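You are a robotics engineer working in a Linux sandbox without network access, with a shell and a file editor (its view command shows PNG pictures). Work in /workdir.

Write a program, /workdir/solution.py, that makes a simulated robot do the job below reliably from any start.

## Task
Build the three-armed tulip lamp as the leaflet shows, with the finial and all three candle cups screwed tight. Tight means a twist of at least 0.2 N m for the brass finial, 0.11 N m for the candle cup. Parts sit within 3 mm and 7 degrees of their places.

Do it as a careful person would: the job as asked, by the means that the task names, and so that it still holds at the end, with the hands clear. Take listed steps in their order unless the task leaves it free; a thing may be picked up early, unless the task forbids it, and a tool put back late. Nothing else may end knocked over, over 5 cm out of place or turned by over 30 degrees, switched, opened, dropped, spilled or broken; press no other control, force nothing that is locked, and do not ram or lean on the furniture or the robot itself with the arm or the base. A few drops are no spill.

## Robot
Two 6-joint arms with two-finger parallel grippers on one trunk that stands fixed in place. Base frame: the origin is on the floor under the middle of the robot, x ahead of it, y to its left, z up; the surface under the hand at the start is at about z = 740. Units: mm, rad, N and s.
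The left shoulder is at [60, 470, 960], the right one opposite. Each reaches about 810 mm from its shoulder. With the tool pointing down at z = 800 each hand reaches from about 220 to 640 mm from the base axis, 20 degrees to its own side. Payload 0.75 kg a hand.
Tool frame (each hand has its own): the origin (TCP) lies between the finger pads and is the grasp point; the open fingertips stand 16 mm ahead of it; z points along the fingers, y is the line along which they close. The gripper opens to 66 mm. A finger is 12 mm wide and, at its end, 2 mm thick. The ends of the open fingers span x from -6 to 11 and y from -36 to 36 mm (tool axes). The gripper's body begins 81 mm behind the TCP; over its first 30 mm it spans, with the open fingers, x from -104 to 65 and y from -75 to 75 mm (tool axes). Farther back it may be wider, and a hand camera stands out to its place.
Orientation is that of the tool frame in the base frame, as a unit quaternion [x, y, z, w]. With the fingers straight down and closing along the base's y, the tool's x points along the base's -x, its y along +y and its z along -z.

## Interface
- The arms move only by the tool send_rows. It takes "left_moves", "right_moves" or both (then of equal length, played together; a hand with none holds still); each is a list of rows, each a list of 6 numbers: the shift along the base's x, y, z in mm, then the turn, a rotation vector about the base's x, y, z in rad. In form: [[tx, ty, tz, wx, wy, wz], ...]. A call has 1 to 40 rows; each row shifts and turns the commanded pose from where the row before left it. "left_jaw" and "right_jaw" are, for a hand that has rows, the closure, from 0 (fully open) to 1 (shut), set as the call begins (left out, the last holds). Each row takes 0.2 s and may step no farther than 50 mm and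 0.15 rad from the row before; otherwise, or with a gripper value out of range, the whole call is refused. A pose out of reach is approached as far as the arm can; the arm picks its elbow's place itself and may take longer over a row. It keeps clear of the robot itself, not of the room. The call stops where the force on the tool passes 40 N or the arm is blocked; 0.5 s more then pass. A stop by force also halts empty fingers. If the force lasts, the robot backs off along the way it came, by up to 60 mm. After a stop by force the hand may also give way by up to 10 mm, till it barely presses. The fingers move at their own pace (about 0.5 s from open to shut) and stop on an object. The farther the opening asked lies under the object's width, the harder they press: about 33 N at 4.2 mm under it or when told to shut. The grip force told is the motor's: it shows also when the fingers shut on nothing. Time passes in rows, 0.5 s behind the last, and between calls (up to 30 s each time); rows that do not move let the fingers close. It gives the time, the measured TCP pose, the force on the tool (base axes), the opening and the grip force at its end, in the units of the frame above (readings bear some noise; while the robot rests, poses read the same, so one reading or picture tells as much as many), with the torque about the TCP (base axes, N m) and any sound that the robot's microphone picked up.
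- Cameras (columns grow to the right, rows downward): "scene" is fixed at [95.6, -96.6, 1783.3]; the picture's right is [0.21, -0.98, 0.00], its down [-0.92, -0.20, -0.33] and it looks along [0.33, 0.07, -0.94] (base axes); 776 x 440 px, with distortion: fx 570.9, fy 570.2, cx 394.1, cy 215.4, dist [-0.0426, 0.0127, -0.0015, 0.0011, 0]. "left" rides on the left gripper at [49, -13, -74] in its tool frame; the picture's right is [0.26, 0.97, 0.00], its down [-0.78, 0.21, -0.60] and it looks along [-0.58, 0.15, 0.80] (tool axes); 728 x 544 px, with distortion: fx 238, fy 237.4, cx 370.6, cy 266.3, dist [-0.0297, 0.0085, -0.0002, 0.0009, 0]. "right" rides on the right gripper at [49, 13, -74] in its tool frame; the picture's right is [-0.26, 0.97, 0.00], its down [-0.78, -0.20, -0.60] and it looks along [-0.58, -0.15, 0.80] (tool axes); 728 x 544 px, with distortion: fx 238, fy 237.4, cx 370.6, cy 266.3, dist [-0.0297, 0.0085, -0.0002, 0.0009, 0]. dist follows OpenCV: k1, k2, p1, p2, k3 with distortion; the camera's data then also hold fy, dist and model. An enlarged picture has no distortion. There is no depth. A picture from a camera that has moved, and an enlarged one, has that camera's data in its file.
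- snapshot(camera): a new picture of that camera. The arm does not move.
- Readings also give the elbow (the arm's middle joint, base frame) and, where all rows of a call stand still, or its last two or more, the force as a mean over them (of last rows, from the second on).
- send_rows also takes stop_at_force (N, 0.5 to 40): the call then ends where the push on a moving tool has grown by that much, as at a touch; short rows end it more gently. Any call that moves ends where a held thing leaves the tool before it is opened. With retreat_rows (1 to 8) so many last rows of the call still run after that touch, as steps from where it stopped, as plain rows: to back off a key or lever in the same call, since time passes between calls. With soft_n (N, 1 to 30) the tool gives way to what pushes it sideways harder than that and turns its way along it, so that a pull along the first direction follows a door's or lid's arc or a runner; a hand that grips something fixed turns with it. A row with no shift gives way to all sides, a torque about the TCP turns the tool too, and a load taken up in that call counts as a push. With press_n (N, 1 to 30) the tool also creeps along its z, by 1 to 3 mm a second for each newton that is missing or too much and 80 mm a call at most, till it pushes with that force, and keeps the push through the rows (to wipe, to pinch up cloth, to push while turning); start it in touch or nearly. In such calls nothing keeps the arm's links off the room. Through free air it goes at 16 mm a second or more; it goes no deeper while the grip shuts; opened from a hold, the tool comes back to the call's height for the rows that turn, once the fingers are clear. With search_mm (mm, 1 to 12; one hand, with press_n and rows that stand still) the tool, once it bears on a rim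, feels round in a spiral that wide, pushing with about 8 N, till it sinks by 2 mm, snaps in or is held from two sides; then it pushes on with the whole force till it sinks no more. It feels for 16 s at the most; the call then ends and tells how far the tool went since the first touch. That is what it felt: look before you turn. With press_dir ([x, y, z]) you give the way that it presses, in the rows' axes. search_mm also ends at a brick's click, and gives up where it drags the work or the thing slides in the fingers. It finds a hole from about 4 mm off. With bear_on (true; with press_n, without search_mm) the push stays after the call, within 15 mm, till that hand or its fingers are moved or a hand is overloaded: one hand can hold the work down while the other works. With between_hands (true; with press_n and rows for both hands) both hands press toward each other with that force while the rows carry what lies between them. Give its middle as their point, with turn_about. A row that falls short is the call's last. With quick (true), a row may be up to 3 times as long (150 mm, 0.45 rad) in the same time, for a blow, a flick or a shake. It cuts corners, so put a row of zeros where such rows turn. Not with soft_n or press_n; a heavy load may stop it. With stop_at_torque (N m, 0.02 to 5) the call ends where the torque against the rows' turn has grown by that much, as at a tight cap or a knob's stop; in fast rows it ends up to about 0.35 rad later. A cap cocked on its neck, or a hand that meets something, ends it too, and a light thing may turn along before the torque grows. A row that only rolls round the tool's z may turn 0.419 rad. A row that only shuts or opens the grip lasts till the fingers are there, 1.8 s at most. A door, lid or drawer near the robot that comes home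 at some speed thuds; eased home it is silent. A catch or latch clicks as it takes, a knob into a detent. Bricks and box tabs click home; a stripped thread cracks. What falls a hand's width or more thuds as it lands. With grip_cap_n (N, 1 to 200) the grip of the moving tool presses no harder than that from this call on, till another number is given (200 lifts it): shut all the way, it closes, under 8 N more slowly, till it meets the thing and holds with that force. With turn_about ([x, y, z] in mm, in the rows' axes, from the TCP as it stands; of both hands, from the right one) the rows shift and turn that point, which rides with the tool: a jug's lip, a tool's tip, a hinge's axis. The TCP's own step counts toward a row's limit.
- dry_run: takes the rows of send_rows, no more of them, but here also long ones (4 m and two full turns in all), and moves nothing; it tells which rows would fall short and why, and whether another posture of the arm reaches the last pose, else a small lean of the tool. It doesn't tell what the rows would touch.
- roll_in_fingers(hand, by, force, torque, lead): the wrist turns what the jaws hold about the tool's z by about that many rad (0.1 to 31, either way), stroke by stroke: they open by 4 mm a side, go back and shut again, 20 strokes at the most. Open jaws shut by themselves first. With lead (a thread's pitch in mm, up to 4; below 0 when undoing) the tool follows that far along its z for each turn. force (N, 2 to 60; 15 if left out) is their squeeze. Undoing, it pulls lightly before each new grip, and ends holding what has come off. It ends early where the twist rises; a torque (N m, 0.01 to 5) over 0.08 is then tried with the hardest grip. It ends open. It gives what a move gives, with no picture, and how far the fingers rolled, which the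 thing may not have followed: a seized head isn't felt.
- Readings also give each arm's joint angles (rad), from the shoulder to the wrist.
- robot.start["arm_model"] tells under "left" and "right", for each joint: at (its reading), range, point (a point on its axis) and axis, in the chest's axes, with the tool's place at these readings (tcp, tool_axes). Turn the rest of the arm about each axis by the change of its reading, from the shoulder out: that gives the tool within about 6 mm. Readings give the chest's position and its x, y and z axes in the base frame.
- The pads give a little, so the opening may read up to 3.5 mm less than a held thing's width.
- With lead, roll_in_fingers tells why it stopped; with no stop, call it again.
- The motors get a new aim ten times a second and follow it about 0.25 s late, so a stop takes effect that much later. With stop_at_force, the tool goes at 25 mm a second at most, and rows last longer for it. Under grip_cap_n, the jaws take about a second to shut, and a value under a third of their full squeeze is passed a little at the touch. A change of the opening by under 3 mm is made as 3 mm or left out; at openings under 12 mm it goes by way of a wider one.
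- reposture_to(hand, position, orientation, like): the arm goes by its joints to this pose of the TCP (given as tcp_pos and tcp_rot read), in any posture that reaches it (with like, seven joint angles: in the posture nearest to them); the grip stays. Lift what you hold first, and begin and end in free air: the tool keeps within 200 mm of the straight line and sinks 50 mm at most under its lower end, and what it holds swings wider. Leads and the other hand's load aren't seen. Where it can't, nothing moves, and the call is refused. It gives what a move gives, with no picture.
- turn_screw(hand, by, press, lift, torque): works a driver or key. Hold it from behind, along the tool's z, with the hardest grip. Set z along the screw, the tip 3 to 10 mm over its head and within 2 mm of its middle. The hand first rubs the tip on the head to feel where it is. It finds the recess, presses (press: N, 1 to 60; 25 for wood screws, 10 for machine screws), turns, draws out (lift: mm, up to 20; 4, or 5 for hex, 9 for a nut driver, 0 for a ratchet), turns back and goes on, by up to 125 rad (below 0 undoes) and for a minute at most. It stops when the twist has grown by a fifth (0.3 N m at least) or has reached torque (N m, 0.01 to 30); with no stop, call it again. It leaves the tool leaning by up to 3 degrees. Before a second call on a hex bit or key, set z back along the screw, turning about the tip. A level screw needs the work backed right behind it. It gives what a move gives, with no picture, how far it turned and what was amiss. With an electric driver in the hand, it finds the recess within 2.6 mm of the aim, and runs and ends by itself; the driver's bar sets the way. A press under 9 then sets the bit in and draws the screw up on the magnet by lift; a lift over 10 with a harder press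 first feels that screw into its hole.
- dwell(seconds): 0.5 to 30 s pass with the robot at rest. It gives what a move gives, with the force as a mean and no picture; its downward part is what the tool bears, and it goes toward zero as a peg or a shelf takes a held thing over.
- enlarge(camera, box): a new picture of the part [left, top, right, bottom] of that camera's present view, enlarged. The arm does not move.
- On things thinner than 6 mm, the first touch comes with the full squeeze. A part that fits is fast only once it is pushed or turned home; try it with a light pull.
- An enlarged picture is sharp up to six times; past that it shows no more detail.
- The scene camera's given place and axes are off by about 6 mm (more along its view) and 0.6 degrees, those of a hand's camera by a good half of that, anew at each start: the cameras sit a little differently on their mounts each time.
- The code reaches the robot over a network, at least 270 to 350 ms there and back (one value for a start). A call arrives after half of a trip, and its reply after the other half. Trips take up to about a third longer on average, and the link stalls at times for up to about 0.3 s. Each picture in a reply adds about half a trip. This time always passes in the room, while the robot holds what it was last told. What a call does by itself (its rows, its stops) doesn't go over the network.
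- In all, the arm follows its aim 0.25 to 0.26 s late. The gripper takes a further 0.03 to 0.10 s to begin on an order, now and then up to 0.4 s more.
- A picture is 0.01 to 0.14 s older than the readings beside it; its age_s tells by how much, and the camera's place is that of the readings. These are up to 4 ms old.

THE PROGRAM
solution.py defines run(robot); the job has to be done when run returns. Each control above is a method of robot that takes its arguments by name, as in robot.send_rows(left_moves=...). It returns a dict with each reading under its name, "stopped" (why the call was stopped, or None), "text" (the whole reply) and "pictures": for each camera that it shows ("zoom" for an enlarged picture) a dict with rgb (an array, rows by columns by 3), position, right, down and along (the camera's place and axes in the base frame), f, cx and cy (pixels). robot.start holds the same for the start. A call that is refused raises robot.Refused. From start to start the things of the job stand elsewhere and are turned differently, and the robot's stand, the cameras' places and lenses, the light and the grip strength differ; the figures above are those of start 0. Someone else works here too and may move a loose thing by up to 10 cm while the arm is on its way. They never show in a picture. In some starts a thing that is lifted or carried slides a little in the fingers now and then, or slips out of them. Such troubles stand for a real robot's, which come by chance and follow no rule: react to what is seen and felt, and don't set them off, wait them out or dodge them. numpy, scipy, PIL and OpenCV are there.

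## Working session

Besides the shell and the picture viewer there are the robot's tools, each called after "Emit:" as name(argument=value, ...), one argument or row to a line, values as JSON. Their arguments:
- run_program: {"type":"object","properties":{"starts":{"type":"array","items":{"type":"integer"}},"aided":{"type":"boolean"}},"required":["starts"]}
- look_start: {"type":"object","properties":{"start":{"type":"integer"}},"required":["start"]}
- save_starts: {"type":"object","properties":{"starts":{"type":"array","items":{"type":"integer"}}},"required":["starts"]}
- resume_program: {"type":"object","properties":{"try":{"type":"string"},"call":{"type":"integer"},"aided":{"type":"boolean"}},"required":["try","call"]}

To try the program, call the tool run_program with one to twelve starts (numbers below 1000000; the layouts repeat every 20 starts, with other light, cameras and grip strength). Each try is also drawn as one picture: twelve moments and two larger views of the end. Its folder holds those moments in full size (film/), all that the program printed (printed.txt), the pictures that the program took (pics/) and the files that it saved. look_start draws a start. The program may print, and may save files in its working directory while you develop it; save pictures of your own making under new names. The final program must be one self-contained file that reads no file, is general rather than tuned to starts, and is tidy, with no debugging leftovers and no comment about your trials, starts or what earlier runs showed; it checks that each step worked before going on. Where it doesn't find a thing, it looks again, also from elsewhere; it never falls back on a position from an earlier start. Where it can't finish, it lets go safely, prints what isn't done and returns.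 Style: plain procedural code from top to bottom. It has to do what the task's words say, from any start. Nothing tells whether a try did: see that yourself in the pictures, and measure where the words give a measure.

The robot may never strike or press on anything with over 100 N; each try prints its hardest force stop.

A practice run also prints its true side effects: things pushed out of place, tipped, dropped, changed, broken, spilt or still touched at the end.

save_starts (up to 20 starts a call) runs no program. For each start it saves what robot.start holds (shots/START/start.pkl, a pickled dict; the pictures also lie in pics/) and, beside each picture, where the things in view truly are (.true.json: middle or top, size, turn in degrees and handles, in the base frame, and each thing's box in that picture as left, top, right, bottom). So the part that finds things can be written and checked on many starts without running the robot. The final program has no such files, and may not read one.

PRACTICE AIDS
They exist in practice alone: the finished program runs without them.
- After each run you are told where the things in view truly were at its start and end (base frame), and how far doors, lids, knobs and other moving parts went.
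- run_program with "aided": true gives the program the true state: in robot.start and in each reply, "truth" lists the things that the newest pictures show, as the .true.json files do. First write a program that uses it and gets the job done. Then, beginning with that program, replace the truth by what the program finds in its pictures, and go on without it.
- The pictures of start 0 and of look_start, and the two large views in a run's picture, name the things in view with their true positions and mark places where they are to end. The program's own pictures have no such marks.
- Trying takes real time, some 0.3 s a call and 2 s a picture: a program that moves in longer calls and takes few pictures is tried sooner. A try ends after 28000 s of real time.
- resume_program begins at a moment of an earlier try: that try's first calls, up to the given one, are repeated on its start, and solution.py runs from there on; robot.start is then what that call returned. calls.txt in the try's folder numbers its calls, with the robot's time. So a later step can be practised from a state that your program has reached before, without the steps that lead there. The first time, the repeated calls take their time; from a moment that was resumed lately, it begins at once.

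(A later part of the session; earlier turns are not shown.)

Emit:
resume_program(
  try="036_start43",
  call=282,
  aided=true,
)

```text
start 43: the program ran to its end; ended at 840 s after 145 calls; force stops 0; side effects: none; picture: runs/039_start43/film.png
truly, at the start (base frame, mm): lamp foot middle [381.0, -58.0, 806.0], turned -75.0 degrees; turquoise bead middle [233.0, -209.0, 754.0], turned -115.0 degrees; lamp hub middle [260.0, -403.0, 756.0], turned -77.0 degrees; lamp arm middle [210.0, 165.0, 782.0], turned -90.0 degrees; drip pan middle [413.0, 111.0, 746.0], turned -85.0 degrees; short candle middle [480.0, 240.0, 780.0], turned -90.0 degrees; tulip shade middle [524.0, -257.0, 790.0], turned -114.0 degrees; lamp arm middle [265.0, 165.0, 782.0], turned -90.0 degrees; drip pan middle [414.0, 196.0, 746.0], turned -97.0 degrees; short candle middle [480.0, 180.0, 780.0], turned -90.0 degrees; tulip shade middle [557.0, -366.0, 790.0], turned -60.0 degrees; lamp arm middle [320.0, 165.0, 782.0], turned -90.0 degrees; drip pan middle [356.0, 311.0, 746.0], turned -97.0 degrees; short candle middle [480.0, 120.0, 780.0], turned -90.0 degrees; tulip shade middle [441.0, -461.0, 790.0], turned -90.0 degrees; brass finial middle [211.0, -473.0, 764.0], turned -98.0 degrees
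truly, at the end (base frame, mm): lamp foot middle [268.0, -35.0, 806.0], turned -88.0 degrees; turquoise bead middle [269.0, -34.0, 814.0], turned 167.0 degrees; lamp hub middle [274.0, -33.0, 844.0], turned -78.0 degrees; lamp arm middle [210.0, 165.0, 782.0], turned -90.0 degrees; drip pan middle [413.0, 111.0, 746.0], turned -85.0 degrees; short candle middle [480.0, 240.0, 780.0], turned -90.0 degrees; tulip shade middle [524.0, -257.0, 790.0], turned -114.0 degrees; lamp arm middle [265.0, 165.0, 782.0], turned -90.0 degrees; drip pan middle [414.0, 196.0, 746.0], turned -97.0 degrees; short candle middle [480.0, 180.0, 780.0], turned -90.0 degrees; tulip shade middle [557.0, -366.0, 790.0], turned -60.0 degrees; lamp arm middle [320.0, 165.0, 782.0], turned -90.0 degrees; drip pan middle [356.0, 311.0, 746.0], turned -97.0 degrees; short candle middle [480.0, 120.0, 780.0], turned -90.0 degrees; tulip shade middle [441.0, -461.0, 790.0], turned -90.0 degrees; brass finial middle [268.0, -35.0, 884.0], turned 100.0 degrees
missing {} t 840.1 calls 427 cpu 11
```

```bash
cd /workdir && grep -E "TIGHTEN|STROKE|BUILT|TROUBLE" runs/039_start43/dev.txt | cut -c1-220 | tail -30; cat src/h_job.py | sed -n 1,803p | grep -n "def " 
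```

```text
[294 588s] STROKE finial True 5.39 twist 0.02 (0.1 6.4)
[305 612s] STROKE finial True 5.39 twist 0.06 (0.1 5.6)
[316 635s] STROKE finial True 5.38 twist 0.09 (0.1 4.6)
[327 658s] STROKE finial True 5.39 twist 0.07 (0.1 3.7)
[338 681s] STROKE finial True 5.38 twist 0.05 (0.1 2.7)
[349 705s] STROKE finial True 5.39 twist 0.09 (0.1 1.7)
[360 729s] STROKE finial True 5.38 twist 0.12 (0.1 0.7)
[371 750s] STROKE finial False 0.39 twist -0.13 (0.2 0.5)
[414 815s] TIGHTEN True (0.02 0.19 0.24 0.16 0.15 0.24 0.22 0.28 0.29 0.29 0.32 0.26 0.26 0.26 0.22 0.21 0.15 0.10 0.08 0.12 0.14 0.16 0.15 0.13 0.16 0.13 0.15 0.17 0.08 0.20) turned 0.896 w 20.5
[420 822s] BUILT finial 0 True True (-0.19 0.09 0.15)(-0 -0 -2881)
11:def go_to_lookout(world, hand, k):
22:def look_round(world, hand, kinds=tuple(PARTS)):
29:def survey(world, side, kinds, least=0):
42:def find_all(world):
52:def clear_above(T, thing, gap):
57:def shut_on(hand, kind, grip, squeeze):
65:def gripping(hand):
69:def check_grip(world, hand):
81:def reach_for(world, hand, thing, grip, goal=None, rise=0.0):
107:def pick_up(world, hand, thing, grip, goal, rise):
121:def lift(world, hand):
132:def lower(hand, T, entry, end, push):
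145:def draw_off(hand, thing):
154:def part_with(world, hand, state, T, spread, base=None):
161:def leave_standing(world, hand, goal):
180:def in_the_way(world, kind, xy, margin=0.0):
188:def free_spots(world, hand, kind, near):
207:def resting_places(world, hand, kind, near):
217:def put_down(world, hand, places):
234:def look_closer(world, thing):
249:def rearrange(world, thing, seat=None):
271:def any_grips(thing):
285:def way_out(hand, thing, grip, points):
298:def drag(world, thing):
315:def make_room(world, thing):
338:def built(world, kind, branch=0):
343:def seat_of(world, kind, branch):
348:def seated(world, kind, branch, T):
354:def marks_of(world, kind, branch):
358:def with_riders(world, thing):
364:def off_seat(world, kind, branch, T):
370:def open_places(world):
376:def look_at_lamp(world, hand, marks, fresh=None, least=0.3):
393:def inspect(world, hand, thing, least=0.3):
406:def find_lamp(world, hand):
420:def press_in(world, hand, branch, T):
429:def insert(world, hand, branch):
451:def leave_on_lamp(world, hand, branch):
463:def screw_grip(hand, thing, wrist):
471:def take_again(world, hand, thing, wrist, squeeze, deeper=0.0):
490:def tighten(hand, T, needed):
503:def stroke(world, hand, thing, slowly):
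515:def align_hub(world, hand, finial):
532:def screw(world, hand, thing):
536:    def height():
549:def press_home(world, hand, thing):
565:def fetch(world, kind, seat):
588:def mount(world, kind, branch):
621:def choose_site(world):
635:def take_stock(world):
655:def place_foot(world):
677:def slide_to(hand, T):
684:def astray(world):
689:def shift_lamp(world):
702:def next_step(world):
719:def free_hand(world, hand, keep_arm=False):
741:def find_in_place(world, hand):
753:def recover(world, failures):
770:def withdraw(world):
782:def build(world):
798:def run(robot):
```

```bash
cd /workdir && sed -n 1,340p src/h_job.py
```

```text
# ---------------------------------------------------------------- looking round

# Where the hands look from: x, y (mirrored for the left hand), z, azimuth and tilt in degrees.
LOOKOUTS = [(360, -200, 960, 50, 0), (300, -330, 960, 0, 0), (480, -260, 990, 0, -10), (480, -460, 990, -20, -10),
            (300, -400, 960, 110, -10), (330, -480, 960, -40, 0), (330, -100, 960, 60, -10), (470, -150, 990, 20, -10),
            (280, -230, 960, -60, 0), (560, -350, 990, 20, 0), (270, -170, 960, 110, -10)]


def go_to_lookout(world, hand, k):
    x, y, z, yaw, tilt = LOOKOUTS[k]
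    mirror = -np.sign(hand['points'][1, 1])
    T = pose((x, mirror * y, z), pointing_down(deg(mirror * yaw), deg(tilt)))
    points, hulls = obstacles(world), moving_hulls(hand)
    while clearance(hulls, T, points) < 25:
        T = raised(T, 20)
    if np.linalg.norm(miss_of(hand, T)) > 15:
        travel(world, hand, within_reach(hand, T, None)[0])


def look_round(world, hand, kinds=tuple(PARTS)):
    """Checks the known things against a whole picture, and looks in it for the missing ones."""
    view = photograph(world, hand)
    review(world, hand, view)
    search(world, hand, view, kinds)


def survey(world, side, kinds, least=0):
    """Looks from one place after the other until no part of these kinds is missing."""
    hand = take_turn(world, side)
    for k in range(len(LOOKOUTS)):
        if k >= least and not any(missing(world, kind) for kind in kinds):
            break
        try:
            go_to_lookout(world, hand, k)
        except Trouble:
            continue
        look_round(world, hand, kinds)


def find_all(world):
    """Looks for all missing parts, first with the hand on whose side they belong."""
    for choice, side in product((0, 1), world['hands']):
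        kinds = [kind for kind in PARTS if missing(world, kind) and sides_for(kind)[choice] == side]
        if kinds:
            survey(world, side, kinds)


# ---------------------------------------------------------------- picking up and putting down

def clear_above(T, thing, gap):
    """The pose T, raised till the fingertips are that far over the top of a thing."""
    return raised(T, cloud_of(thing)[:, 2].max() - lowest(gripper_hulls(66), T) + gap)


def shut_on(hand, kind, grip, squeeze):
    relax(hand)
    set_jaw(hand, 0, squeeze)
    if not grip['least'] < hand['width'] < grip['width'] + 3:
        raise Trouble(f'the fingers have not closed on the {kind}')
    hand['grip'] = grip


def gripping(hand):
    return hand['width'] > 0.7 * hand['grip']['width'] - 2


def check_grip(world, hand):
    """Finds how the held part lies in the fingers now; it may have slid."""
    held, pad = hand['held'], hand['grip']['pad']
    if not gripping(hand):
        raise Trouble(f"the {held['kind']} has slipped out of the fingers")
    loosen(world, [held], (0.1, 0.05, 0.2, 0.001, 0.003, 0.001), pad)
    for margin, spread, least in ((10, (2, 0.3, 4, 0.03, 0.1, 0.02), 0.3), (30, (5, 0.5, 8, 0.1, 0.3, 0.05), 0.4)):
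        view = photograph(world, hand, carry(tool_pose(hand), cloud_of(held)), margin)
        if observe_moved(world, hand, view, held, [held], spread, pad, least):
            break


def reach_for(world, hand, thing, grip, goal=None, rise=0.0):
    """Takes a close look at a thing and shuts the fingers on it in that grip, or in another that suits its goal."""
    kind = thing['kind']
    set_jaw(hand, 66)
    travel(world, hand, vantage(world, hand, clear_above(thing['pose'] @ grip['pose'], thing, 22), [thing]))
    look_round(world, hand)
    if not known(world, thing) or not observe(world, hand, photograph(world, hand, cloud_of(thing)), thing, 0.3):
        raise Trouble(f'the {kind} is no longer where it was')
    set_jaw(hand, opening(grip))
    T = thing['pose'] @ grip['pose']
    if np.isinf(awkwardness(hand, T, 40, moving_hulls(hand), obstacles(world, [thing]))) or not permitted(hand, T):
        grip = choose_grip(world, hand, thing, goal, rise)
        if grip is None:
            raise Trouble(f'the {kind} cannot be taken as planned')
        set_jaw(hand, opening(grip))
        T = thing['pose'] @ grip['pose']
    T = raised(T, max(TABLE + 1 - lowest(moving_hulls(hand), T), 0))
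    travel(world, hand, clear_above(T, thing, 14))
    if opening(grip) < grip['width'] + 11.5:
        close_in(hand, clear_above(T, thing, 3), 1.5, grip['pad'])
    elif -miss_of(hand, T)[2] > 30:
        move(hand, raised(T, 22), 8)
    close_in(hand, T, 1.0, grip['pad'])
    shut_on(hand, kind, grip, grip.get('squeeze', PARTS[kind]['squeeze']))


def pick_up(world, hand, thing, grip, goal, rise):
    """Grips a loose thing, which counts as held from now on."""
    reach_for(world, hand, thing, grip, goal, rise)
    grip, in_hand = hand['grip'], inv(tool_pose(hand)) @ thing['pose']
    in_hand[1, 3] -= carry(in_hand @ grip['pose'], grip['pad'])[1]
    if in_rack(thing):
        thing['state'] = 'rack'
    else:
        forget(world, thing)
    hand['held'] = enter(world, thing['kind'], 'held', in_hand, np.zeros(6))
    loosen(world, [hand['held']], (0.5, 0.25, 0.6, 0.006, 0.008, 0.015), grip['pad'])
    check_grip(world, hand)


def lift(world, hand):
    """Draws the held part up off the table or out of its rack."""
    T = tool_pose(hand)
    for height in (10, 20, 32):
        move(hand, raised(T, height), 6, free=False)
        if -miss_of(hand, T)[2] < height - 16:
            move(hand, T, 6, free=False)
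            raise Trouble(f"the {hand['held']['kind']} is stuck")
    check_grip(world, hand)


def lower(hand, T, entry, end, push):
    """Lowers the tool in short steps over the pose T till it is down to end or held up. The soft arm presses with
    a few newtons before it counts as held up, and harder, by push, once it is well below the entry."""
    height = -miss_of(hand, T)[2]
    while True:
        height -= 5.5
        move(hand, raised(T, height), 4, free=False)
        reached = -miss_of(hand, T)[2]
        firm = push if end + 1 < reached < entry - 5 else 4
        if reached > height + firm or hand['load'] > 10 + firm or reached < end - 4:
            return reached


def draw_off(hand, thing):
    """Opens the fingers and draws them off a part: upward, but first backward if they would catch on it."""
    set_jaw(hand, opening(hand['grip']))
    if not gets_round(thing, hand['grip'], tool_pose(hand)):
        move(hand, within_reach(hand, tool_pose(hand) @ pose((0, 0, -26)), hand['q'])[0], 6, free=False)
    move(hand, within_reach(hand, clear_above(tool_pose(hand), thing, 14), hand['q'])[0], 10)
    set_jaw(hand, 66)


def part_with(world, hand, state, T, spread, base=None):
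    """The held part counts from now on as standing at the pose T."""
    held, hand['held'] = hand['held'], None
    forget(world, held)
    return enter(world, held['kind'], state, T, spread, base)


def leave_standing(world, hand, goal):
    """Lets go of the held part, which rests at about the goal, and looks where it is."""
    kind = hand['held']['kind']
    relax(hand)
    T = pose(np.r_[(tool_pose(hand) @ hand['held']['pose'])[:2, 3], goal[2, 3]], goal[:3, :3])
    for rack in things_of(world, 'rack'):
        if np.linalg.norm(rack['pose'][:3, 3] - T[:3, 3]) < 10:
            forget(world, rack)
    thing = part_with(world, hand, 'loose', T, (2.5, 2.5, *loose_spread(kind, T)[2:]))
    draw_off(hand, thing)
    if fallen(T):
        return look_closer(world, thing)
    travel(world, hand, vantage(world, hand, raised(tool_pose(hand), 15), [thing]))
    if not observe(world, hand, photograph(world, hand, cloud_of(thing)), thing):
        forget(world, thing)
        raise Trouble(f'the {kind} has not stayed where it was put')
    return thing


def in_the_way(world, kind, xy, margin=0.0):
    """Whether a loose part would be hit there by the foot on its way, or be out of reach under the lamp's arms."""
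    site = np.array(world['site'][:2])
    way = [at for foot in things_of(world, 'loose', 'foot') for at in np.linspace(foot['pose'][:2, 3], site, 20)]
    return np.linalg.norm(np.array(way + [site]) - xy, axis=1).min() < PARTS['foot']['radius'] + PARTS[kind]['radius'] + 10 + margin or \
        kind in ('pan', 'cup', 'candle', 'shade') and np.linalg.norm(xy - site) < 155 + margin


def free_spots(world, hand, kind, near):
    """A few places on the table with room all round, in easy reach of this hand and of that which is to fit the part.
    Their x axis points away from this hand's shoulder."""
    points, shoulder, fitter = obstacles(world)[:, :2], hand['points'][1, :2], world['hands'][PARTS[kind]['side']]['points'][1, :2]
    options = []
    for xy in map(np.array, product(np.arange(250, 540, 15), np.arange(*world['span'], 15))):
        reach = np.linalg.norm(xy - shoulder)
        if reach > 260 and not in_the_way(world, kind, xy, 20):
            room = np.linalg.norm(points - xy, axis=1).min() - PARTS[kind]['radius']
            far = np.linalg.norm(xy - fitter)
            strain = 0.3 * max(reach - 460, 0) + max(0.3 * (far - 520), far - 590, 0) + 0.03 * np.linalg.norm(xy - near[:2])
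            options += [(min(room, 90) - strain, *xy, np.arctan2(*(xy - shoulder)[::-1]))] * bool(room > 15)
    spots = []
    for _, x, y, bearing in sorted(options, reverse=True):
        if len(spots) < 4 and all(np.linalg.norm(spot[:2, 3] - (x, y)) > 70 for spot in spots):
            spots.append(upright(x, y, 0, bearing))
    return spots


def resting_places(world, hand, kind, near):
    """The poses in which a part may be put down, the most upright first. An arm stands only in its rack, either way round."""
    spots = free_spots(world, hand, kind, near)
    if kind != 'arm':
        return [spot @ resting(kind, R) for R in [np.eye(3)] + PARTS[kind]['falls'] for spot in spots]
    slots = [rack['pose'] for rack in things_of(world, 'rack', kind) if not rack.get('missed') and vacant(world, kind, rack['pose'])]
    return [slot @ upright(0, 0, 0, yaw) for yaw in (0, np.pi) for slot in slots] + \
        [spot @ upright(0, 0, 0, yaw) @ resting(kind, R) for spot in spots for yaw in deg(np.arange(0, 360, 30)) for R in PARTS[kind]['falls']]


def put_down(world, hand, places):
    """Lowers the held part to the first of these places that it can be brought to, and lets go of it."""
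    held = hand['held']
    spin, goal = next(((spin, goal) for goal in places if (spin := best_spin(world, hand, goal, 45)) is not None), (None, None))
    if goal is None:
        raise Trouble(f"there is no place to put the {held['kind']} down")
    travel(world, hand, raised(goal @ spin @ inv(held['pose']), 42))
    check_grip(world, hand)
    T = goal @ spin @ inv(held['pose'])
    close_in(hand, raised(T, 22), 1.0, hand['grip']['pad'])
    if lower(hand, T, 19, 0, 4) > 10:
        for rack in things_of(world, 'rack', held['kind']):
            rack['missed'] = rack.get('missed') or np.linalg.norm(rack['pose'][:3, 3] - goal[:3, 3]) < 10
        raise Trouble(f"the {held['kind']} does not come to rest")
    return leave_standing(world, hand, goal @ spin)


def look_closer(world, thing):
    """Makes sure from close by how a fallen part lies, and which way round; gives it as it is known then."""
    kind, middle = thing['kind'], middle_of(thing)
    hand = take_turn(world, min(world['hands'], key=lambda side: np.linalg.norm(middle - world['hands'][side]['points'][1])))
    travel(world, hand, viewpoint(world, hand, thing))
    view, way = photograph(world, hand), unit(carry(inv(camera_pose(hand)), middle))
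    forget(world, thing)
    candidates = [(1, kind, upright(*middle, yaw) @ pose(-middle) @ thing['pose']) for yaw in (0, np.pi)]
    found = confirm(world, hand, view, candidates + [guess for stance in stances(world, kind) for guess in guesses(world, hand, view, kind, stance, way)])
    if found is None:
        raise Trouble(f'the {kind} is no longer where it was')
    found['tries'] = thing.get('tries', 0)
    return found


def rearrange(world, thing, seat=None):
    """Moves a loose part to a free place within reach, with either hand, and rights it as far as one move can; None if
    that can't be done. An arm that stays on its side is laid so that it can be taken to its seat, or else by the other hand."""
    kind, hands, T = thing['kind'], world['hands'], thing['pose']
    for hand in hands.values():
        park(world, hand)
    options = [(hands[side], goal) for side in sides_for(kind) if choose_grip(world, hands[side], thing)
               for goal in resting_places(world, hands[side], kind, middle_of(thing))
               if lean_of(goal) < 0.4 + fallen(T) * max(lean_of(T), 1.5) and (kind != 'arm' or goal[2, 1] * T[2, 1] > -0.5)]
    options.sort(key=lambda option: round(lean_of(option[1]), 1))
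    for aim, (hand, goal) in product([seat, None] if kind == 'arm' else [None], options):
        takers = [other for other in hands.values() if aim is not None or other is not hand]
        if kind == 'arm' and fallen(goal) and not any(choose_grip(world, other, dict(thing, pose=goal), aim, 60) for other in takers):
            continue
        grip = choose_grip(world, hand, thing, goal, 50)
        if grip:
            pick_up(world, take_turn(world, hand['side']), thing, grip, goal, 50)
            lift(world, hand)
            return put_down(world, hand, [goal] + resting_places(world, hand, kind, goal[:3, 3]))
    return None


def any_grips(thing):
    """Ways for the open fingers to stand astride a fallen thing, however it lies, but not where it tapers and would be squeezed out."""
    cloud, middle, pad = cloud_of(thing), middle_of(thing), np.array([3.5, 0, 9])
    for at, yaw, tilt in product([middle, *cloud[::len(cloud) // 12]], deg(np.arange(0, 360, 20)), deg([0, 30, -30, 55, -55])):
        T = pose(at, pointing_down(yaw, tilt)) @ pose(-pad)
        T = raised(T, max(TABLE + 2, middle[2] - 8) - lowest(gripper_hulls(66), T))
        X = carry(inv(T), cloud) - pad
        x, y, _ = X[(abs(X[:, 0]) < 14) & (abs(X[:, 1]) < 36) & (X[:, 2] < 8)].T
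        fore, aft = y[abs(x - 6) < 3], y[abs(x + 6) < 3]
        if min(len(fore), len(aft)) > 2 and np.ptp(y) < 55 and abs(np.ptp(fore) - np.ptp(aft)) < 5:
            yield dict(pose=inv(thing['pose']) @ T @ pose((0, (y.min() + y.max()) / 2, 0)), pad=pad, width=4 * np.ceil(np.ptp(y) / 4 + 1),
                       least=4, squeeze=6, cost=0.1 * (np.linalg.norm(at - middle) + np.ptp(y)))


def way_out(hand, thing, grip, points):
    """The shift over the table that gives a thing in this grip the most room; None if it can't be shifted."""
    cloud, best = cloud_of(thing), (0, None)
    low = cKDTree(points[points[:, 2] < cloud[:, 2].max() + 8])
    for angle in deg(np.arange(0, 360, 20)):
        for shift in np.outer(np.arange(15, 130, 15), (np.cos(angle), np.sin(angle), 0)):
            room, T = low.query(cloud + shift)[0].min(), pose(shift) @ thing['pose'] @ grip['pose']
            if room < min(low.query(cloud)[0].min(), 4) or np.isinf(awkwardness(hand, T, 40, gripper_hulls(opening(grip)), points, spare=0.5)):
                break
            best = max(best, (min(room, 70) - 0.2 * max(300 - T[0, 3], T[0, 3] - 450, 0), shift), key=lambda option: option[0])
    return best[1]


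def drag(world, thing):
    """Drags a fallen part that can't be picked up as it lies into the open, and gives it as it lies then; None if it can't."""
    points = obstacles(world, [thing])
    options = [(grip['cost'] + awkwardness(hand, T, 60, gripper_hulls(opening(grip)), points), hand, grip, T)
               for grip in any_grips(thing) if gets_round(thing, grip, T := thing['pose'] @ grip['pose']) for hand in world['hands'].values()]
    for cost, hand, grip, T in sorted(options, key=lambda option: option[0])[:50]:
        shift = way_out(hand, thing, grip, points) if np.isfinite(cost) and permitted(hand, pose((-3, 0, 0)) @ T) else None
        if shift is not None:
            reach_for(world, take_turn(world, hand['side']), thing, grip)
            move(hand, pose(shift + 2 * UP) @ tool_pose(hand), 5, free=False)
            relax(hand)
            thing['pose'] = pose(shift) @ thing['pose']
            draw_off(hand, thing)
            return look_closer(world, thing)
    return None


def make_room(world, thing):
    """Moves the nearest loose part away from one that no hand can get at, and gives the latter."""
    gaps = [(np.linalg.norm(middle_of(other) - middle_of(thing)), other) for other in things_of(world, 'loose')
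            if other is not thing and other['kind'] != 'arm']
    for gap, other in sorted(gaps, key=lambda option: option[0]):
        if gap < 150 and rearrange(world, other):
            return look_closer(world, thing) if fallen(thing['pose']) else thing
    raise Trouble(f"there is no way to take the {thing['kind']}")


# ---------------------------------------------------------------- building

# In the leaflet's order: the part that carries a part, its seat there, the parts that show where that is, and its play.
SEATS = {'bead': ('foot', (0, 0, 60), ('foot',), (0.4, 0.4, 0.2, 0.002, 0.002, 0.001)),
         'hub': ('foot', (0, 0, 88), ('foot', 'bead'), (0.4, 0.4, 0.2, 0.003, 0.003, 0.04)),
         'finial': ('foot', (0, 0, 120), ('hub', 'foot'), (0.2, 0.2, 0.4, 0.002, 0.002, 0.001)),
         'arm': ('hub', (24, 0, 20), ('hub',), (0.5, 0.5, 0.3, 0.015, 0.015, 0.025)),
         'pan': ('arm', (71, 0, 21), ('arm',), (0.4, 0.4, 0.3, 0.004, 0.004, 0.001)),
         'cup': ('arm', (71, 0, 24), ('pan', 'arm'), (0.2, 0.2, 0.4, 0.003, 0.003, 0.001)),
         'candle': ('cup', (0, 0, 16), ('cup', 'pan'), (0.5, 0.5, 1.0, 0.02, 0.02, 0.001)),
         'shade': ('cup', (0, 0, 16), ('cup', 'pan', 'candle'), (0.8, 0.8, 0.5, 0.01, 0.01, 0.001))}


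def built(world, kind, branch=0):
    """The part of this kind on that branch of the lamp, or on its stem; None if there is none yet."""
    return next((thing for thing in things_of(world, 'built', kind) if PARTS[kind]['count'] == 1 or thing['branch'] == branch), None)
```

```bash
cd /workdir && sed -n 340,803p src/h_job.py
```

```text
    return next((thing for thing in things_of(world, 'built', kind) if PARTS[kind]['count'] == 1 or thing['branch'] == branch), None)


def seat_of(world, kind, branch):
    base, at = SEATS[kind][:2]
    return built(world, base, branch)['pose'] @ upright(0, 0, 0, branch * deg(120) if kind == 'arm' else 0) @ pose(at)


def seated(world, kind, branch, T):
    """The pose in its seat that a part takes from the pose T nearby."""
    seat, period = seat_of(world, kind, branch), PARTS[kind]['period'] or 0.001
    return seat @ upright(0, 0, 0, period * np.rint(yaw_of(inv(seat) @ T) / period))


def marks_of(world, kind, branch):
    return [built(world, mark, branch) for mark in SEATS[kind][2]]


def with_riders(world, thing):
    """A part of the lamp and, if it is an arm, all that it carries."""
    riders = [built(world, kind, thing['branch']) for kind in ('pan', 'cup', 'candle', 'shade') if thing['kind'] == 'arm']
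    return [thing] + [rider for rider in riders if rider]


def off_seat(world, kind, branch, T):
    """How far the pose T is beside and above a seat."""
    x, y, z = (inv(seat_of(world, kind, branch)) @ T)[:3, 3]
    return np.hypot(x, y), z


def open_places(world):
    """The places of the lamp that are not finished, in the leaflet's order."""
    return [(kind, branch) for kind in PARTS for branch in range(PARTS[kind]['count'])
            if not (built(world, kind, branch) or {}).get('sound')]


def look_at_lamp(world, hand, marks, fresh=None, least=0.3):
    """Takes a close look at these parts of the lamp, which may have been nudged as a whole, and at a fresh part,
    which may not sit where it should. Tells whether any of the marks is seen, and whether the fresh part is."""
    points = np.vstack([cloud_of(thing) for thing in marks + [fresh] * bool(fresh)])
    view = photograph(world, hand, points[points[:, 2] > min(points[:, 2].max() - 75, marks[0]['pose'][2, 3] + 60)])
    seen, lamp, axis = False, things_of(world, 'built'), built(world, 'foot')['pose'][:3, 3]
    for thing in marks:
        if seen:
            observe(world, hand, view, thing)
        else:
            seen = any(observe_moved(world, hand, view, thing, lamp, (2.5, 2.5, 0, 0, 0, spin), axis)
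                       for spin in [0.04] + [0.45] * (thing['kind'] == 'hub'))
    if fresh is None:
        return seen, False
    return seen, observe_moved(world, hand, view, fresh, with_riders(world, fresh), (0.7, 0.7, 4, 0.05, 0.05, 0.02), fresh['pose'][:3, 3], least)


def inspect(world, hand, thing, least=0.3):
    """Looks at a part of the lamp and notes whether it sits in its place; tells whether it is seen at all."""
    kind, branch = thing['kind'], thing['branch']
    marks = marks_of(world, kind, branch)
    for near in [True] * bool(np.linalg.norm(middle_of(thing) - tool_pose(hand)[:3, 3]) < 100) + [False]:
        travel(world, hand, vantage(world, hand, raised(tool_pose(hand), 5), [thing]) if near else viewpoint(world, hand, thing, marks[:1]))
        if look_at_lamp(world, hand, marks, thing, least)[1]:
            beside, above = off_seat(world, kind, branch, thing['pose'])
            thing['sound'] = beside < 2.5 and above < 2 and thing.get('tight', not PARTS[kind]['thread'])
            return True
    return False


def find_lamp(world, hand):
    """Finds the lamp again after it may have been pushed or turned, and checks that its arms are still home."""
    foot, hub, arms, lamp = built(world, 'foot'), built(world, 'hub'), things_of(world, 'built', 'arm'), things_of(world, 'built')
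    travel(world, hand, viewpoint(world, hand, hub or foot))
    view = photograph(world, hand)
    for shift in (12, 45):
        if observe_moved(world, hand, view, foot, lamp, (shift, shift, 0, 0, 0, 0.05), foot['pose'][:3, 3]):
            break
    if hub:
        observe_moved(world, hand, view, hub, lamp, (0, 0, 0, 0, 0, 0.2 if arms else 0.45), foot['pose'][:3, 3])
    for arm in arms:
        inspect(world, hand, arm)


def press_in(world, hand, branch, T):
    """Lowers the held part toward its seat, at which the tool has the pose T; tells whether it can be left there."""
    kind, part = hand['held']['kind'], PARTS[hand['held']['kind']]
    lower(hand, T, part['entry'], part['thread'], part['push'])
    check_grip(world, hand)
    beside, above = off_seat(world, kind, branch, tool_pose(hand) @ hand['held']['pose'])
    return beside < 5 and -6 < above < (0.6 * part['entry'] + 0.4 * part['thread'] if part['push'] > 5 or part['thread'] else 2.5)


def insert(world, hand, branch):
    """Brings the held part into its seat (a screw: onto the start of its thread, with the wrist wound back)."""
    held = hand['held']
    kind, part = held['kind'], PARTS[held['kind']]
    entry, marks = part['entry'], marks_of(world, kind, branch)
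    spin = best_spin(world, hand, seat_of(world, kind, branch), entry + 21, -2.4 if part['thread'] else None)
    if spin is None:
        raise Trouble(f'the {kind} is held so that it cannot be put in its place')
    for _ in range(5):
        travel(world, hand, vantage(world, hand, raised(seat_of(world, kind, branch) @ spin @ inv(held['pose']), entry + 22), marks))
        check_grip(world, hand)
        if not look_at_lamp(world, hand, marks)[0]:
            raise Trouble(f'the place for the {kind} is not seen')
        T = seat_of(world, kind, branch) @ spin @ inv(held['pose'])
        travel(world, hand, within_reach(hand, raised(T, entry + 24), None)[0])
        close_in(hand, raised(T, entry + 2.5), 0.8, carry(held['pose'], (0, 0, part['cloud'][:, 2].min())))
        if press_in(world, hand, branch, T):
            return
        move(hand, raised(T, entry + 12), 8, free=False)
    raise Trouble(f'the {kind} does not go into its place')


def leave_on_lamp(world, hand, branch):
    """Stops pressing; the held part now belongs to the lamp."""
    kind, at = hand['held']['kind'], tool_pose(hand) @ hand['held']['pose']
    above = off_seat(world, kind, branch, at)[1]
    T = raised(seated(world, kind, branch, at), PARTS[kind]['thread'] or above * (above > 2.5))
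    relax(hand)
    thing = part_with(world, hand, 'built', T, SEATS[kind][3], built(world, SEATS[kind][0], branch))
    thing['branch'] = branch
    loosen(world, things_of(world, 'built'), (0.5, 0.5, 0, 0, 0, 0.008), built(world, 'foot')['pose'][:3, 3])
    return thing


def screw_grip(hand, thing, wrist):
    """The pose in which the tool holds a screw from straight above, with the wrist's last joint at that angle."""
    T = thing['pose'] @ PARTS[thing['kind']]['grips'][0]['pose']
    T = T @ upright(0, 0, 0, yaw_of(inv(T) @ tool_pose(hand)) - hand['q'][5])
    q = joints_for(hand, T, hand['q'] * (1, 1, 1, 1, 1, 0))
    return T @ upright(0, 0, 0, wrist - (0 if q is None else q[5]))


def take_again(world, hand, thing, wrist, squeeze, deeper=0.0):
    """Opens the fingers, winds the wrist back to that angle and grips the screw anew, that much deeper than usual."""
    kind, grip = thing['kind'], PARTS[thing['kind']]['grips'][0]
    off = difference(screw_grip(hand, thing, hand['q'][5]), tool_pose(hand))
    set_jaw(hand, opening(grip))
    if np.linalg.norm(off[:3]) < 15 and np.linalg.norm(off[3:5]) < 0.08:
        move(hand, raised(tool_pose(hand), 8), 8, free=False)
        roll(hand, wrist - hand['q'][5], 2)
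    else:
        back_off(world, hand)
        travel(world, hand, clear_above(screw_grip(hand, thing, wrist), thing, 10))
    if not any(look_at_lamp(world, hand, marks_of(world, kind, thing['branch']), thing)):
        raise Trouble(f'the {kind} is not where it was')
    T = raised(screw_grip(hand, thing, hand['q'][5]), -deeper)
    close_in(hand, T, 1.8)
    shut_on(hand, kind, grip, squeeze)
    return T


def tighten(hand, T, needed):
    """Turns the gripped screw in small steps while bearing down on it, so that the lamp stays put;
    tells whether it took well more than the needed twist, beyond the wrist's own friction."""
    move(hand, raised(T, -10), 5, free=False)
    felt, wanted = [0.0, 0.0], 1.5 * needed + 0.03
    while len(felt) < 32 and np.mean(felt[-2:]) < wanted:
        roll(hand, 0.03 if felt[-1] < wanted else 0.005, 2)
        felt.append(hand['twist'] - 0.035)
    roll(hand, -felt[-1] / 10)
    relax(hand, 2)
    return np.mean(felt[-2:]) >= wanted or np.mean(sorted(felt)[-4:]) > needed + 0.045


def stroke(world, hand, thing, slowly):
    """Turns a screw with a light grip; tells whether it ran freely all the way."""
    span = 1.9 if slowly else 2.7
    take_again(world, hand, thing, -span, 15 if slowly else 12)
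    relax(hand, 4)
    start = hand['q'][5]
    ran = roll(hand, min(span - start, 2 * span), pace=0.1 if slowly else 0.4, stop_at_torque=0.07)
    thing['pose'] = raised(thing['pose'], -(hand['q'][5] - start) / (2 * np.pi))
    loosen(world, [thing], (0, 0, 0.3, 0, 0, 0), thing['pose'][:3, 3])
    return ran


def align_hub(world, hand, finial):
    """The hub is loose on the stem till the finial is tight. If it has turned too far, takes it by a socket and turns it back."""
    hub = built(world, 'hub')
    angle = wrap(world['site'][2] - yaw_of(hub['pose']), deg(120))
    if not -0.2 < angle < 0.3:
        draw_off(hand, finial)
        grip = choose_grip(world, hand, hub)
        if grip:
            reach_for(world, hand, hub, grip)
            for _ in range(4):
                hub['pose'] = hub['pose'] @ upright(0, 0, 0, angle / 4)
                move(hand, hub['pose'] @ hand['grip']['pose'], 6, free=False)
            relax(hand)
            draw_off(hand, hub)
            find_lamp(world, hand)


def screw(world, hand, thing):
    """Runs a part down its thread, stroke by stroke and the last ones slowly, and tightens it."""
    kind = thing['kind']

    def height():
        return off_seat(world, kind, thing['branch'], thing['pose'])[1]
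    for _ in range(18):
        if kind == 'finial' and height() < 2.5:
            align_hub(world, hand, thing)
        if not stroke(world, hand, thing, height() < 1.5) or height() < -1.2:
            T = take_again(world, hand, thing, -1.0, 200, FINIAL_DEPTH * (kind == 'finial'))
            if height() < 2.5 and tighten(hand, T, PARTS[kind]['tight']):
                thing['tight'] = True
                return
    raise Trouble(f'the {kind} does not get tight')


def press_home(world, hand, thing):
    """Grips a part that has stuck above its seat and pushes it down."""
    kind, grip = thing['kind'], choose_grip(world, hand, thing)
    if grip is None:
        raise Trouble(f'the {kind} cannot be reached to press it home')
    reach_for(world, hand, thing, grip)
    seat = seated(world, kind, thing['branch'], thing['pose'])
    lower(hand, seat @ hand['grip']['pose'], np.inf, 0, PARTS[kind]['push'])
    relax(hand)
    shift, stack = seat @ inv(thing['pose']), with_riders(world, thing)
    for other in stack:
        other['pose'] = shift @ other['pose']
    loosen(world, stack, SEATS[kind][3], seat[:3, 3])
    draw_off(hand, thing)


def fetch(world, kind, seat):
    """Lifts a loose part of this kind for its seat, after moving it to a better place if need be; gives the hand.
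    It takes first one that has not been tried yet, stands upright, is clear of the robot and near the seat."""
    loose, rise = things_of(world, 'loose', kind), PARTS[kind]['entry'] + 25
    if not loose:
        raise Trouble(f'no {kind} is found')
    thing = min(loose, key=lambda thing: (thing.get('tries', 0), fallen(thing['pose']), middle_of(thing)[0] < 240,
                                          np.linalg.norm(middle_of(thing) - seat[:3, 3])))
    thing['tries'] = thing.get('tries', 0) + 1
    if fallen(thing['pose']):
        thing = look_closer(world, thing)
    for _ in range(5):
        for side in sides_for(kind) if kind == 'arm' or not fallen(thing['pose']) else ():
            hand = take_turn(world, side)
            grip = choose_grip(world, hand, thing, seat, rise)
            if grip:
                pick_up(world, hand, thing, grip, seat, rise)
                lift(world, hand)
                return hand
        thing = rearrange(world, thing, seat) or fallen(thing['pose']) and drag(world, thing) or make_room(world, thing)
    raise Trouble(f'the {kind} cannot be brought to the lamp')


def mount(world, kind, branch):
    """Fits a part to the lamp, going on from wherever an earlier attempt has left it."""
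    part, thing = PARTS[kind], built(world, kind, branch)
    hand = next((hand for hand in world['hands'].values() if hand['held']), None)
    fresh = thing is None
    if fresh:
        hand = take_turn(world, hand['side']) if hand else fetch(world, kind, seat_of(world, kind, branch))
        insert(world, hand, branch)
        thing = leave_on_lamp(world, hand, branch)
        if not part['thread'] or hand['side'] != part['side']:
            draw_off(hand, thing)
    if part['thread'] or not fresh:
        hand = take_turn(world, part['side'])
    for attempt in range(3):
        if part['thread'] and (attempt or not thing.get('tight')):
            screw(world, hand, thing)
            draw_off(hand, thing)
        elif attempt:
            press_home(world, hand, thing)
        if not inspect(world, hand, thing):
            if len(with_riders(world, thing)) == 1 and not thing.get('tight'):
                forget(world, thing)
            raise Trouble(f'the {kind} is not seen in its place')
        if thing['sound']:
            look_round(world, hand)
            if kind == 'cup':
                inspect(world, hand, built(world, 'arm', branch))
            elif kind == 'finial' or not open_places(world):
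                find_lamp(world, hand)
            return
    raise Trouble(f'the {kind} does not sit in its place')


def choose_site(world):
    """Where the lamp is to stand, and the direction of its first arm, so that both hands reach all its studs."""
    fixed = np.vstack([cloud_of(thing) for thing in things_of(world, 'loose', 'arm')] + [carry(T, P) for P, T in racks(world)])
    left, right = (world['hands'][side]['points'][1, :2] for side in ('left', 'right'))
    options = []
    for x, y, yaw in product((265, 280, 295), np.arange(-140, 20, 5), deg(np.arange(15, 100, 5))):
        around = yaw + deg([0, 120, 240])
        studs = (x, y) + 95 * np.c_[np.cos(around), np.sin(around)]
        far_left, far_right = (np.linalg.norm(studs - shoulder, axis=1).max() for shoulder in (left, right))
        cramped = np.linalg.norm(fixed[:, :2] - (x, y), axis=1).min() < PARTS['foot']['radius'] + 16
        options.append((cramped, far_left + 5 * max(far_right - 550, 0), (x, y, yaw)))
    return min(options)[2]


def take_stock(world):
    """Calibrates the hands' cameras, finds all parts and the leaflet, and chooses the lamp's site."""
    for side in ('left', 'right'):
        hand, views = take_turn(world, side), []
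        for k in (1, 0):
            go_to_lookout(world, hand, k)
            views.append(photograph(world, hand))
        find_mount(hand, views)
        survey(world, side, [kind for kind in PARTS if PARTS[kind]['side'] == side], 5)
        for k in (6, 0, 4, 7):
            if not world['leaflet']:
                go_to_lookout(world, hand, k)
                world['leaflet'] = find_leaflet(photograph(world, hand), camera_pose(hand))
    find_all(world)
    if missing(world, 'foot') or not racks(world):
        raise Trouble('the foot or the racks are not found')
    across = [middle_of(thing)[1] for thing in world['things']]
    world['span'], world['site'] = (min(across), max(across) + 10), choose_site(world)


def place_foot(world):
    """Clears the site and slides the heavy foot there, taking some of its weight."""
    if missing(world, 'foot'):
        raise Trouble('the foot is not found')
    for thing in things_of(world, 'loose'):
        if thing['kind'] != 'foot' and known(world, thing) and not in_rack(thing) and in_the_way(world, thing['kind'], middle_of(thing)[:2]):
            if not rearrange(world, thing):
                raise Trouble(f"the {thing['kind']} cannot be moved out of the foot's way")
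    hand, (x, y, yaw) = take_turn(world, 'right'), world['site']
    foot, goal = next(iter(things_of(world, 'loose', 'foot')), None), upright(x, y, TABLE, yaw)
    grip = foot and choose_grip(world, hand, foot, goal, 80)
    if not grip:
        raise Trouble('there is no way to take the foot')
    pick_up(world, hand, foot, grip, goal, 80)
    spin = best_spin(world, hand, goal, 60)
    if spin is None:
        raise Trouble('the foot is held so that it cannot be put in its place')
    slide_to(hand, goal @ spin @ inv(hand['held']['pose']))
    check_grip(world, hand)
    leave_standing(world, hand, goal).update(state='built', branch=0, sound=True)


def slide_to(hand, T):
    """Slides what the tool grips over the table, taking some of its weight."""
    move(hand, raised(tool_pose(hand), 7), 4, free=False)
    move(hand, raised(T, 7), 8, free=False)
    move(hand, T, 4, free=False)


def astray(world):
    """The shift that would bring the lamp back to its site."""
    return np.r_[world['site'][:2] - built(world, 'foot')['pose'][:2, 3], 0]


def shift_lamp(world):
    """Slides the lamp by its tight finial back to where both hands reach it."""
    hand, finial = take_turn(world, 'right'), built(world, 'finial')
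    world['shifts'] += 1
    T = take_again(world, hand, finial, 0, 200)
    slide_to(hand, pose(astray(world)) @ T)
    relax(hand)
    for thing in things_of(world, 'built'):
        thing['pose'] = pose(-miss_of(hand, T) * (1, 1, 0)) @ thing['pose']
    draw_off(hand, finial)
    find_lamp(world, hand)


def next_step(world):
    """Does the next step; of three like ones, that farthest from the hand, so that the others are not in its way."""
    kind, holding = open_places(world)[0][0], things_of(world, 'held')
    if world['site'] is None:
        take_stock(world)
    elif kind == 'foot':
        place_foot(world)
    elif kind in ('arm', 'pan', 'cup', 'candle') and world['shifts'] < 3 and np.linalg.norm(astray(world)) > 22 and not holding:
        shift_lamp(world)
    else:
        shoulder = world['hands'][PARTS[kind]['side']]['points'][1]
        branches = [branch for other, branch in open_places(world) if other == kind and not (holding and built(world, kind, branch))]
        mount(world, kind, max(branches, key=lambda k: np.linalg.norm(seat_of(world, kind, k)[:3, 3] - shoulder)))


# ---------------------------------------------------------------- when something has gone wrong

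def free_hand(world, hand, keep_arm=False):
    """Gets a hand clear of everything and has it put down what it still holds."""
    held = hand['held']
    if held:
        set_jaw(hand, 0, PARTS[held['kind']]['squeeze'])
        if not gripping(hand):
            forget(world, held)
            hand['held'] = None
        elif held['kind'] == 'foot':
            leave_standing(world, hand, resting('foot'))
    if not hand['held'] and hand['width'] < 63:
        relax(hand)
        set_jaw(hand, min(hand['width'] + 12, 66))
    back_off(world, hand)
    if not hand['held']:
        set_jaw(hand, 66)
    elif not (keep_arm and held['kind'] == 'arm'):
        kind, at = held['kind'], tool_pose(hand) @ held['pose']
        as_held = [spot @ resting(kind, at[:3, :3]) for spot in free_spots(world, hand, kind, at[:3, 3])]
        put_down(world, hand, resting_places(world, hand, kind, at[:3, 3]) + as_held)


def find_in_place(world, hand):
    """Looks whether the missing part that is next to be fitted has dropped into a seat."""
    kind = open_places(world)[0][0]
    for branch in range(PARTS[kind]['count']):
        if kind in SEATS and missing(world, kind) and not built(world, kind, branch):
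            T = raised(seat_of(world, kind, branch), PARTS[kind]['thread'])
            thing = enter(world, kind, 'built', T, SEATS[kind][3], built(world, SEATS[kind][0], branch))
            thing['branch'] = branch
            if not inspect(world, hand, thing, 0.45):
                forget(world, thing)


def recover(world, failures):
    """Frees the hands after a step that went wrong, and finds out where things are now.
    A part that has been tried twice in vain is looked for anew."""
    hand = world['hands'][world['turn']]
    free_hand(world, hand, keep_arm=failures == 1)
    for thing in things_of(world, 'loose'):
        if thing.get('tries', 0) > 1:
            forget(world, thing)
    look_round(world, hand)
    if built(world, 'foot'):
        find_lamp(world, hand)
    if not hand['held']:
        find_all(world)
        if open_places(world):
            find_in_place(world, take_turn(world, sides_for(open_places(world)[0][0])[0]))


def withdraw(world):
    """Leaves the hands empty and clear of everything."""
    for hand in world['hands'].values():
        for _ in range(3):
            try:
                free_hand(world, hand)
                park(world, hand)
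                break
            except (Trouble, hand['robot'].Refused) as trouble:
                print(trouble)


def build(world):
    """Does one step after the other; after a step that went wrong it finds out how things stand and goes on."""
    failures, steps = 0, 0
    while open_places(world) and failures < 7 and steps < 70:
        steps += 1
        try:
            if failures:
                recover(world, failures)
            if open_places(world):
                next_step(world)
            failures = 0
        except (Trouble, world['hands']['left']['robot'].Refused) as trouble:
            print(f'{trouble}; looking again')
            failures += 1


def run(robot):
    world = new_world(robot)
    build(world)
    withdraw(world)
    left = [kind for kind, _ in open_places(world)]
    print('Not done: ' + ', '.join(left) if left else 'The lamp is built.')
```

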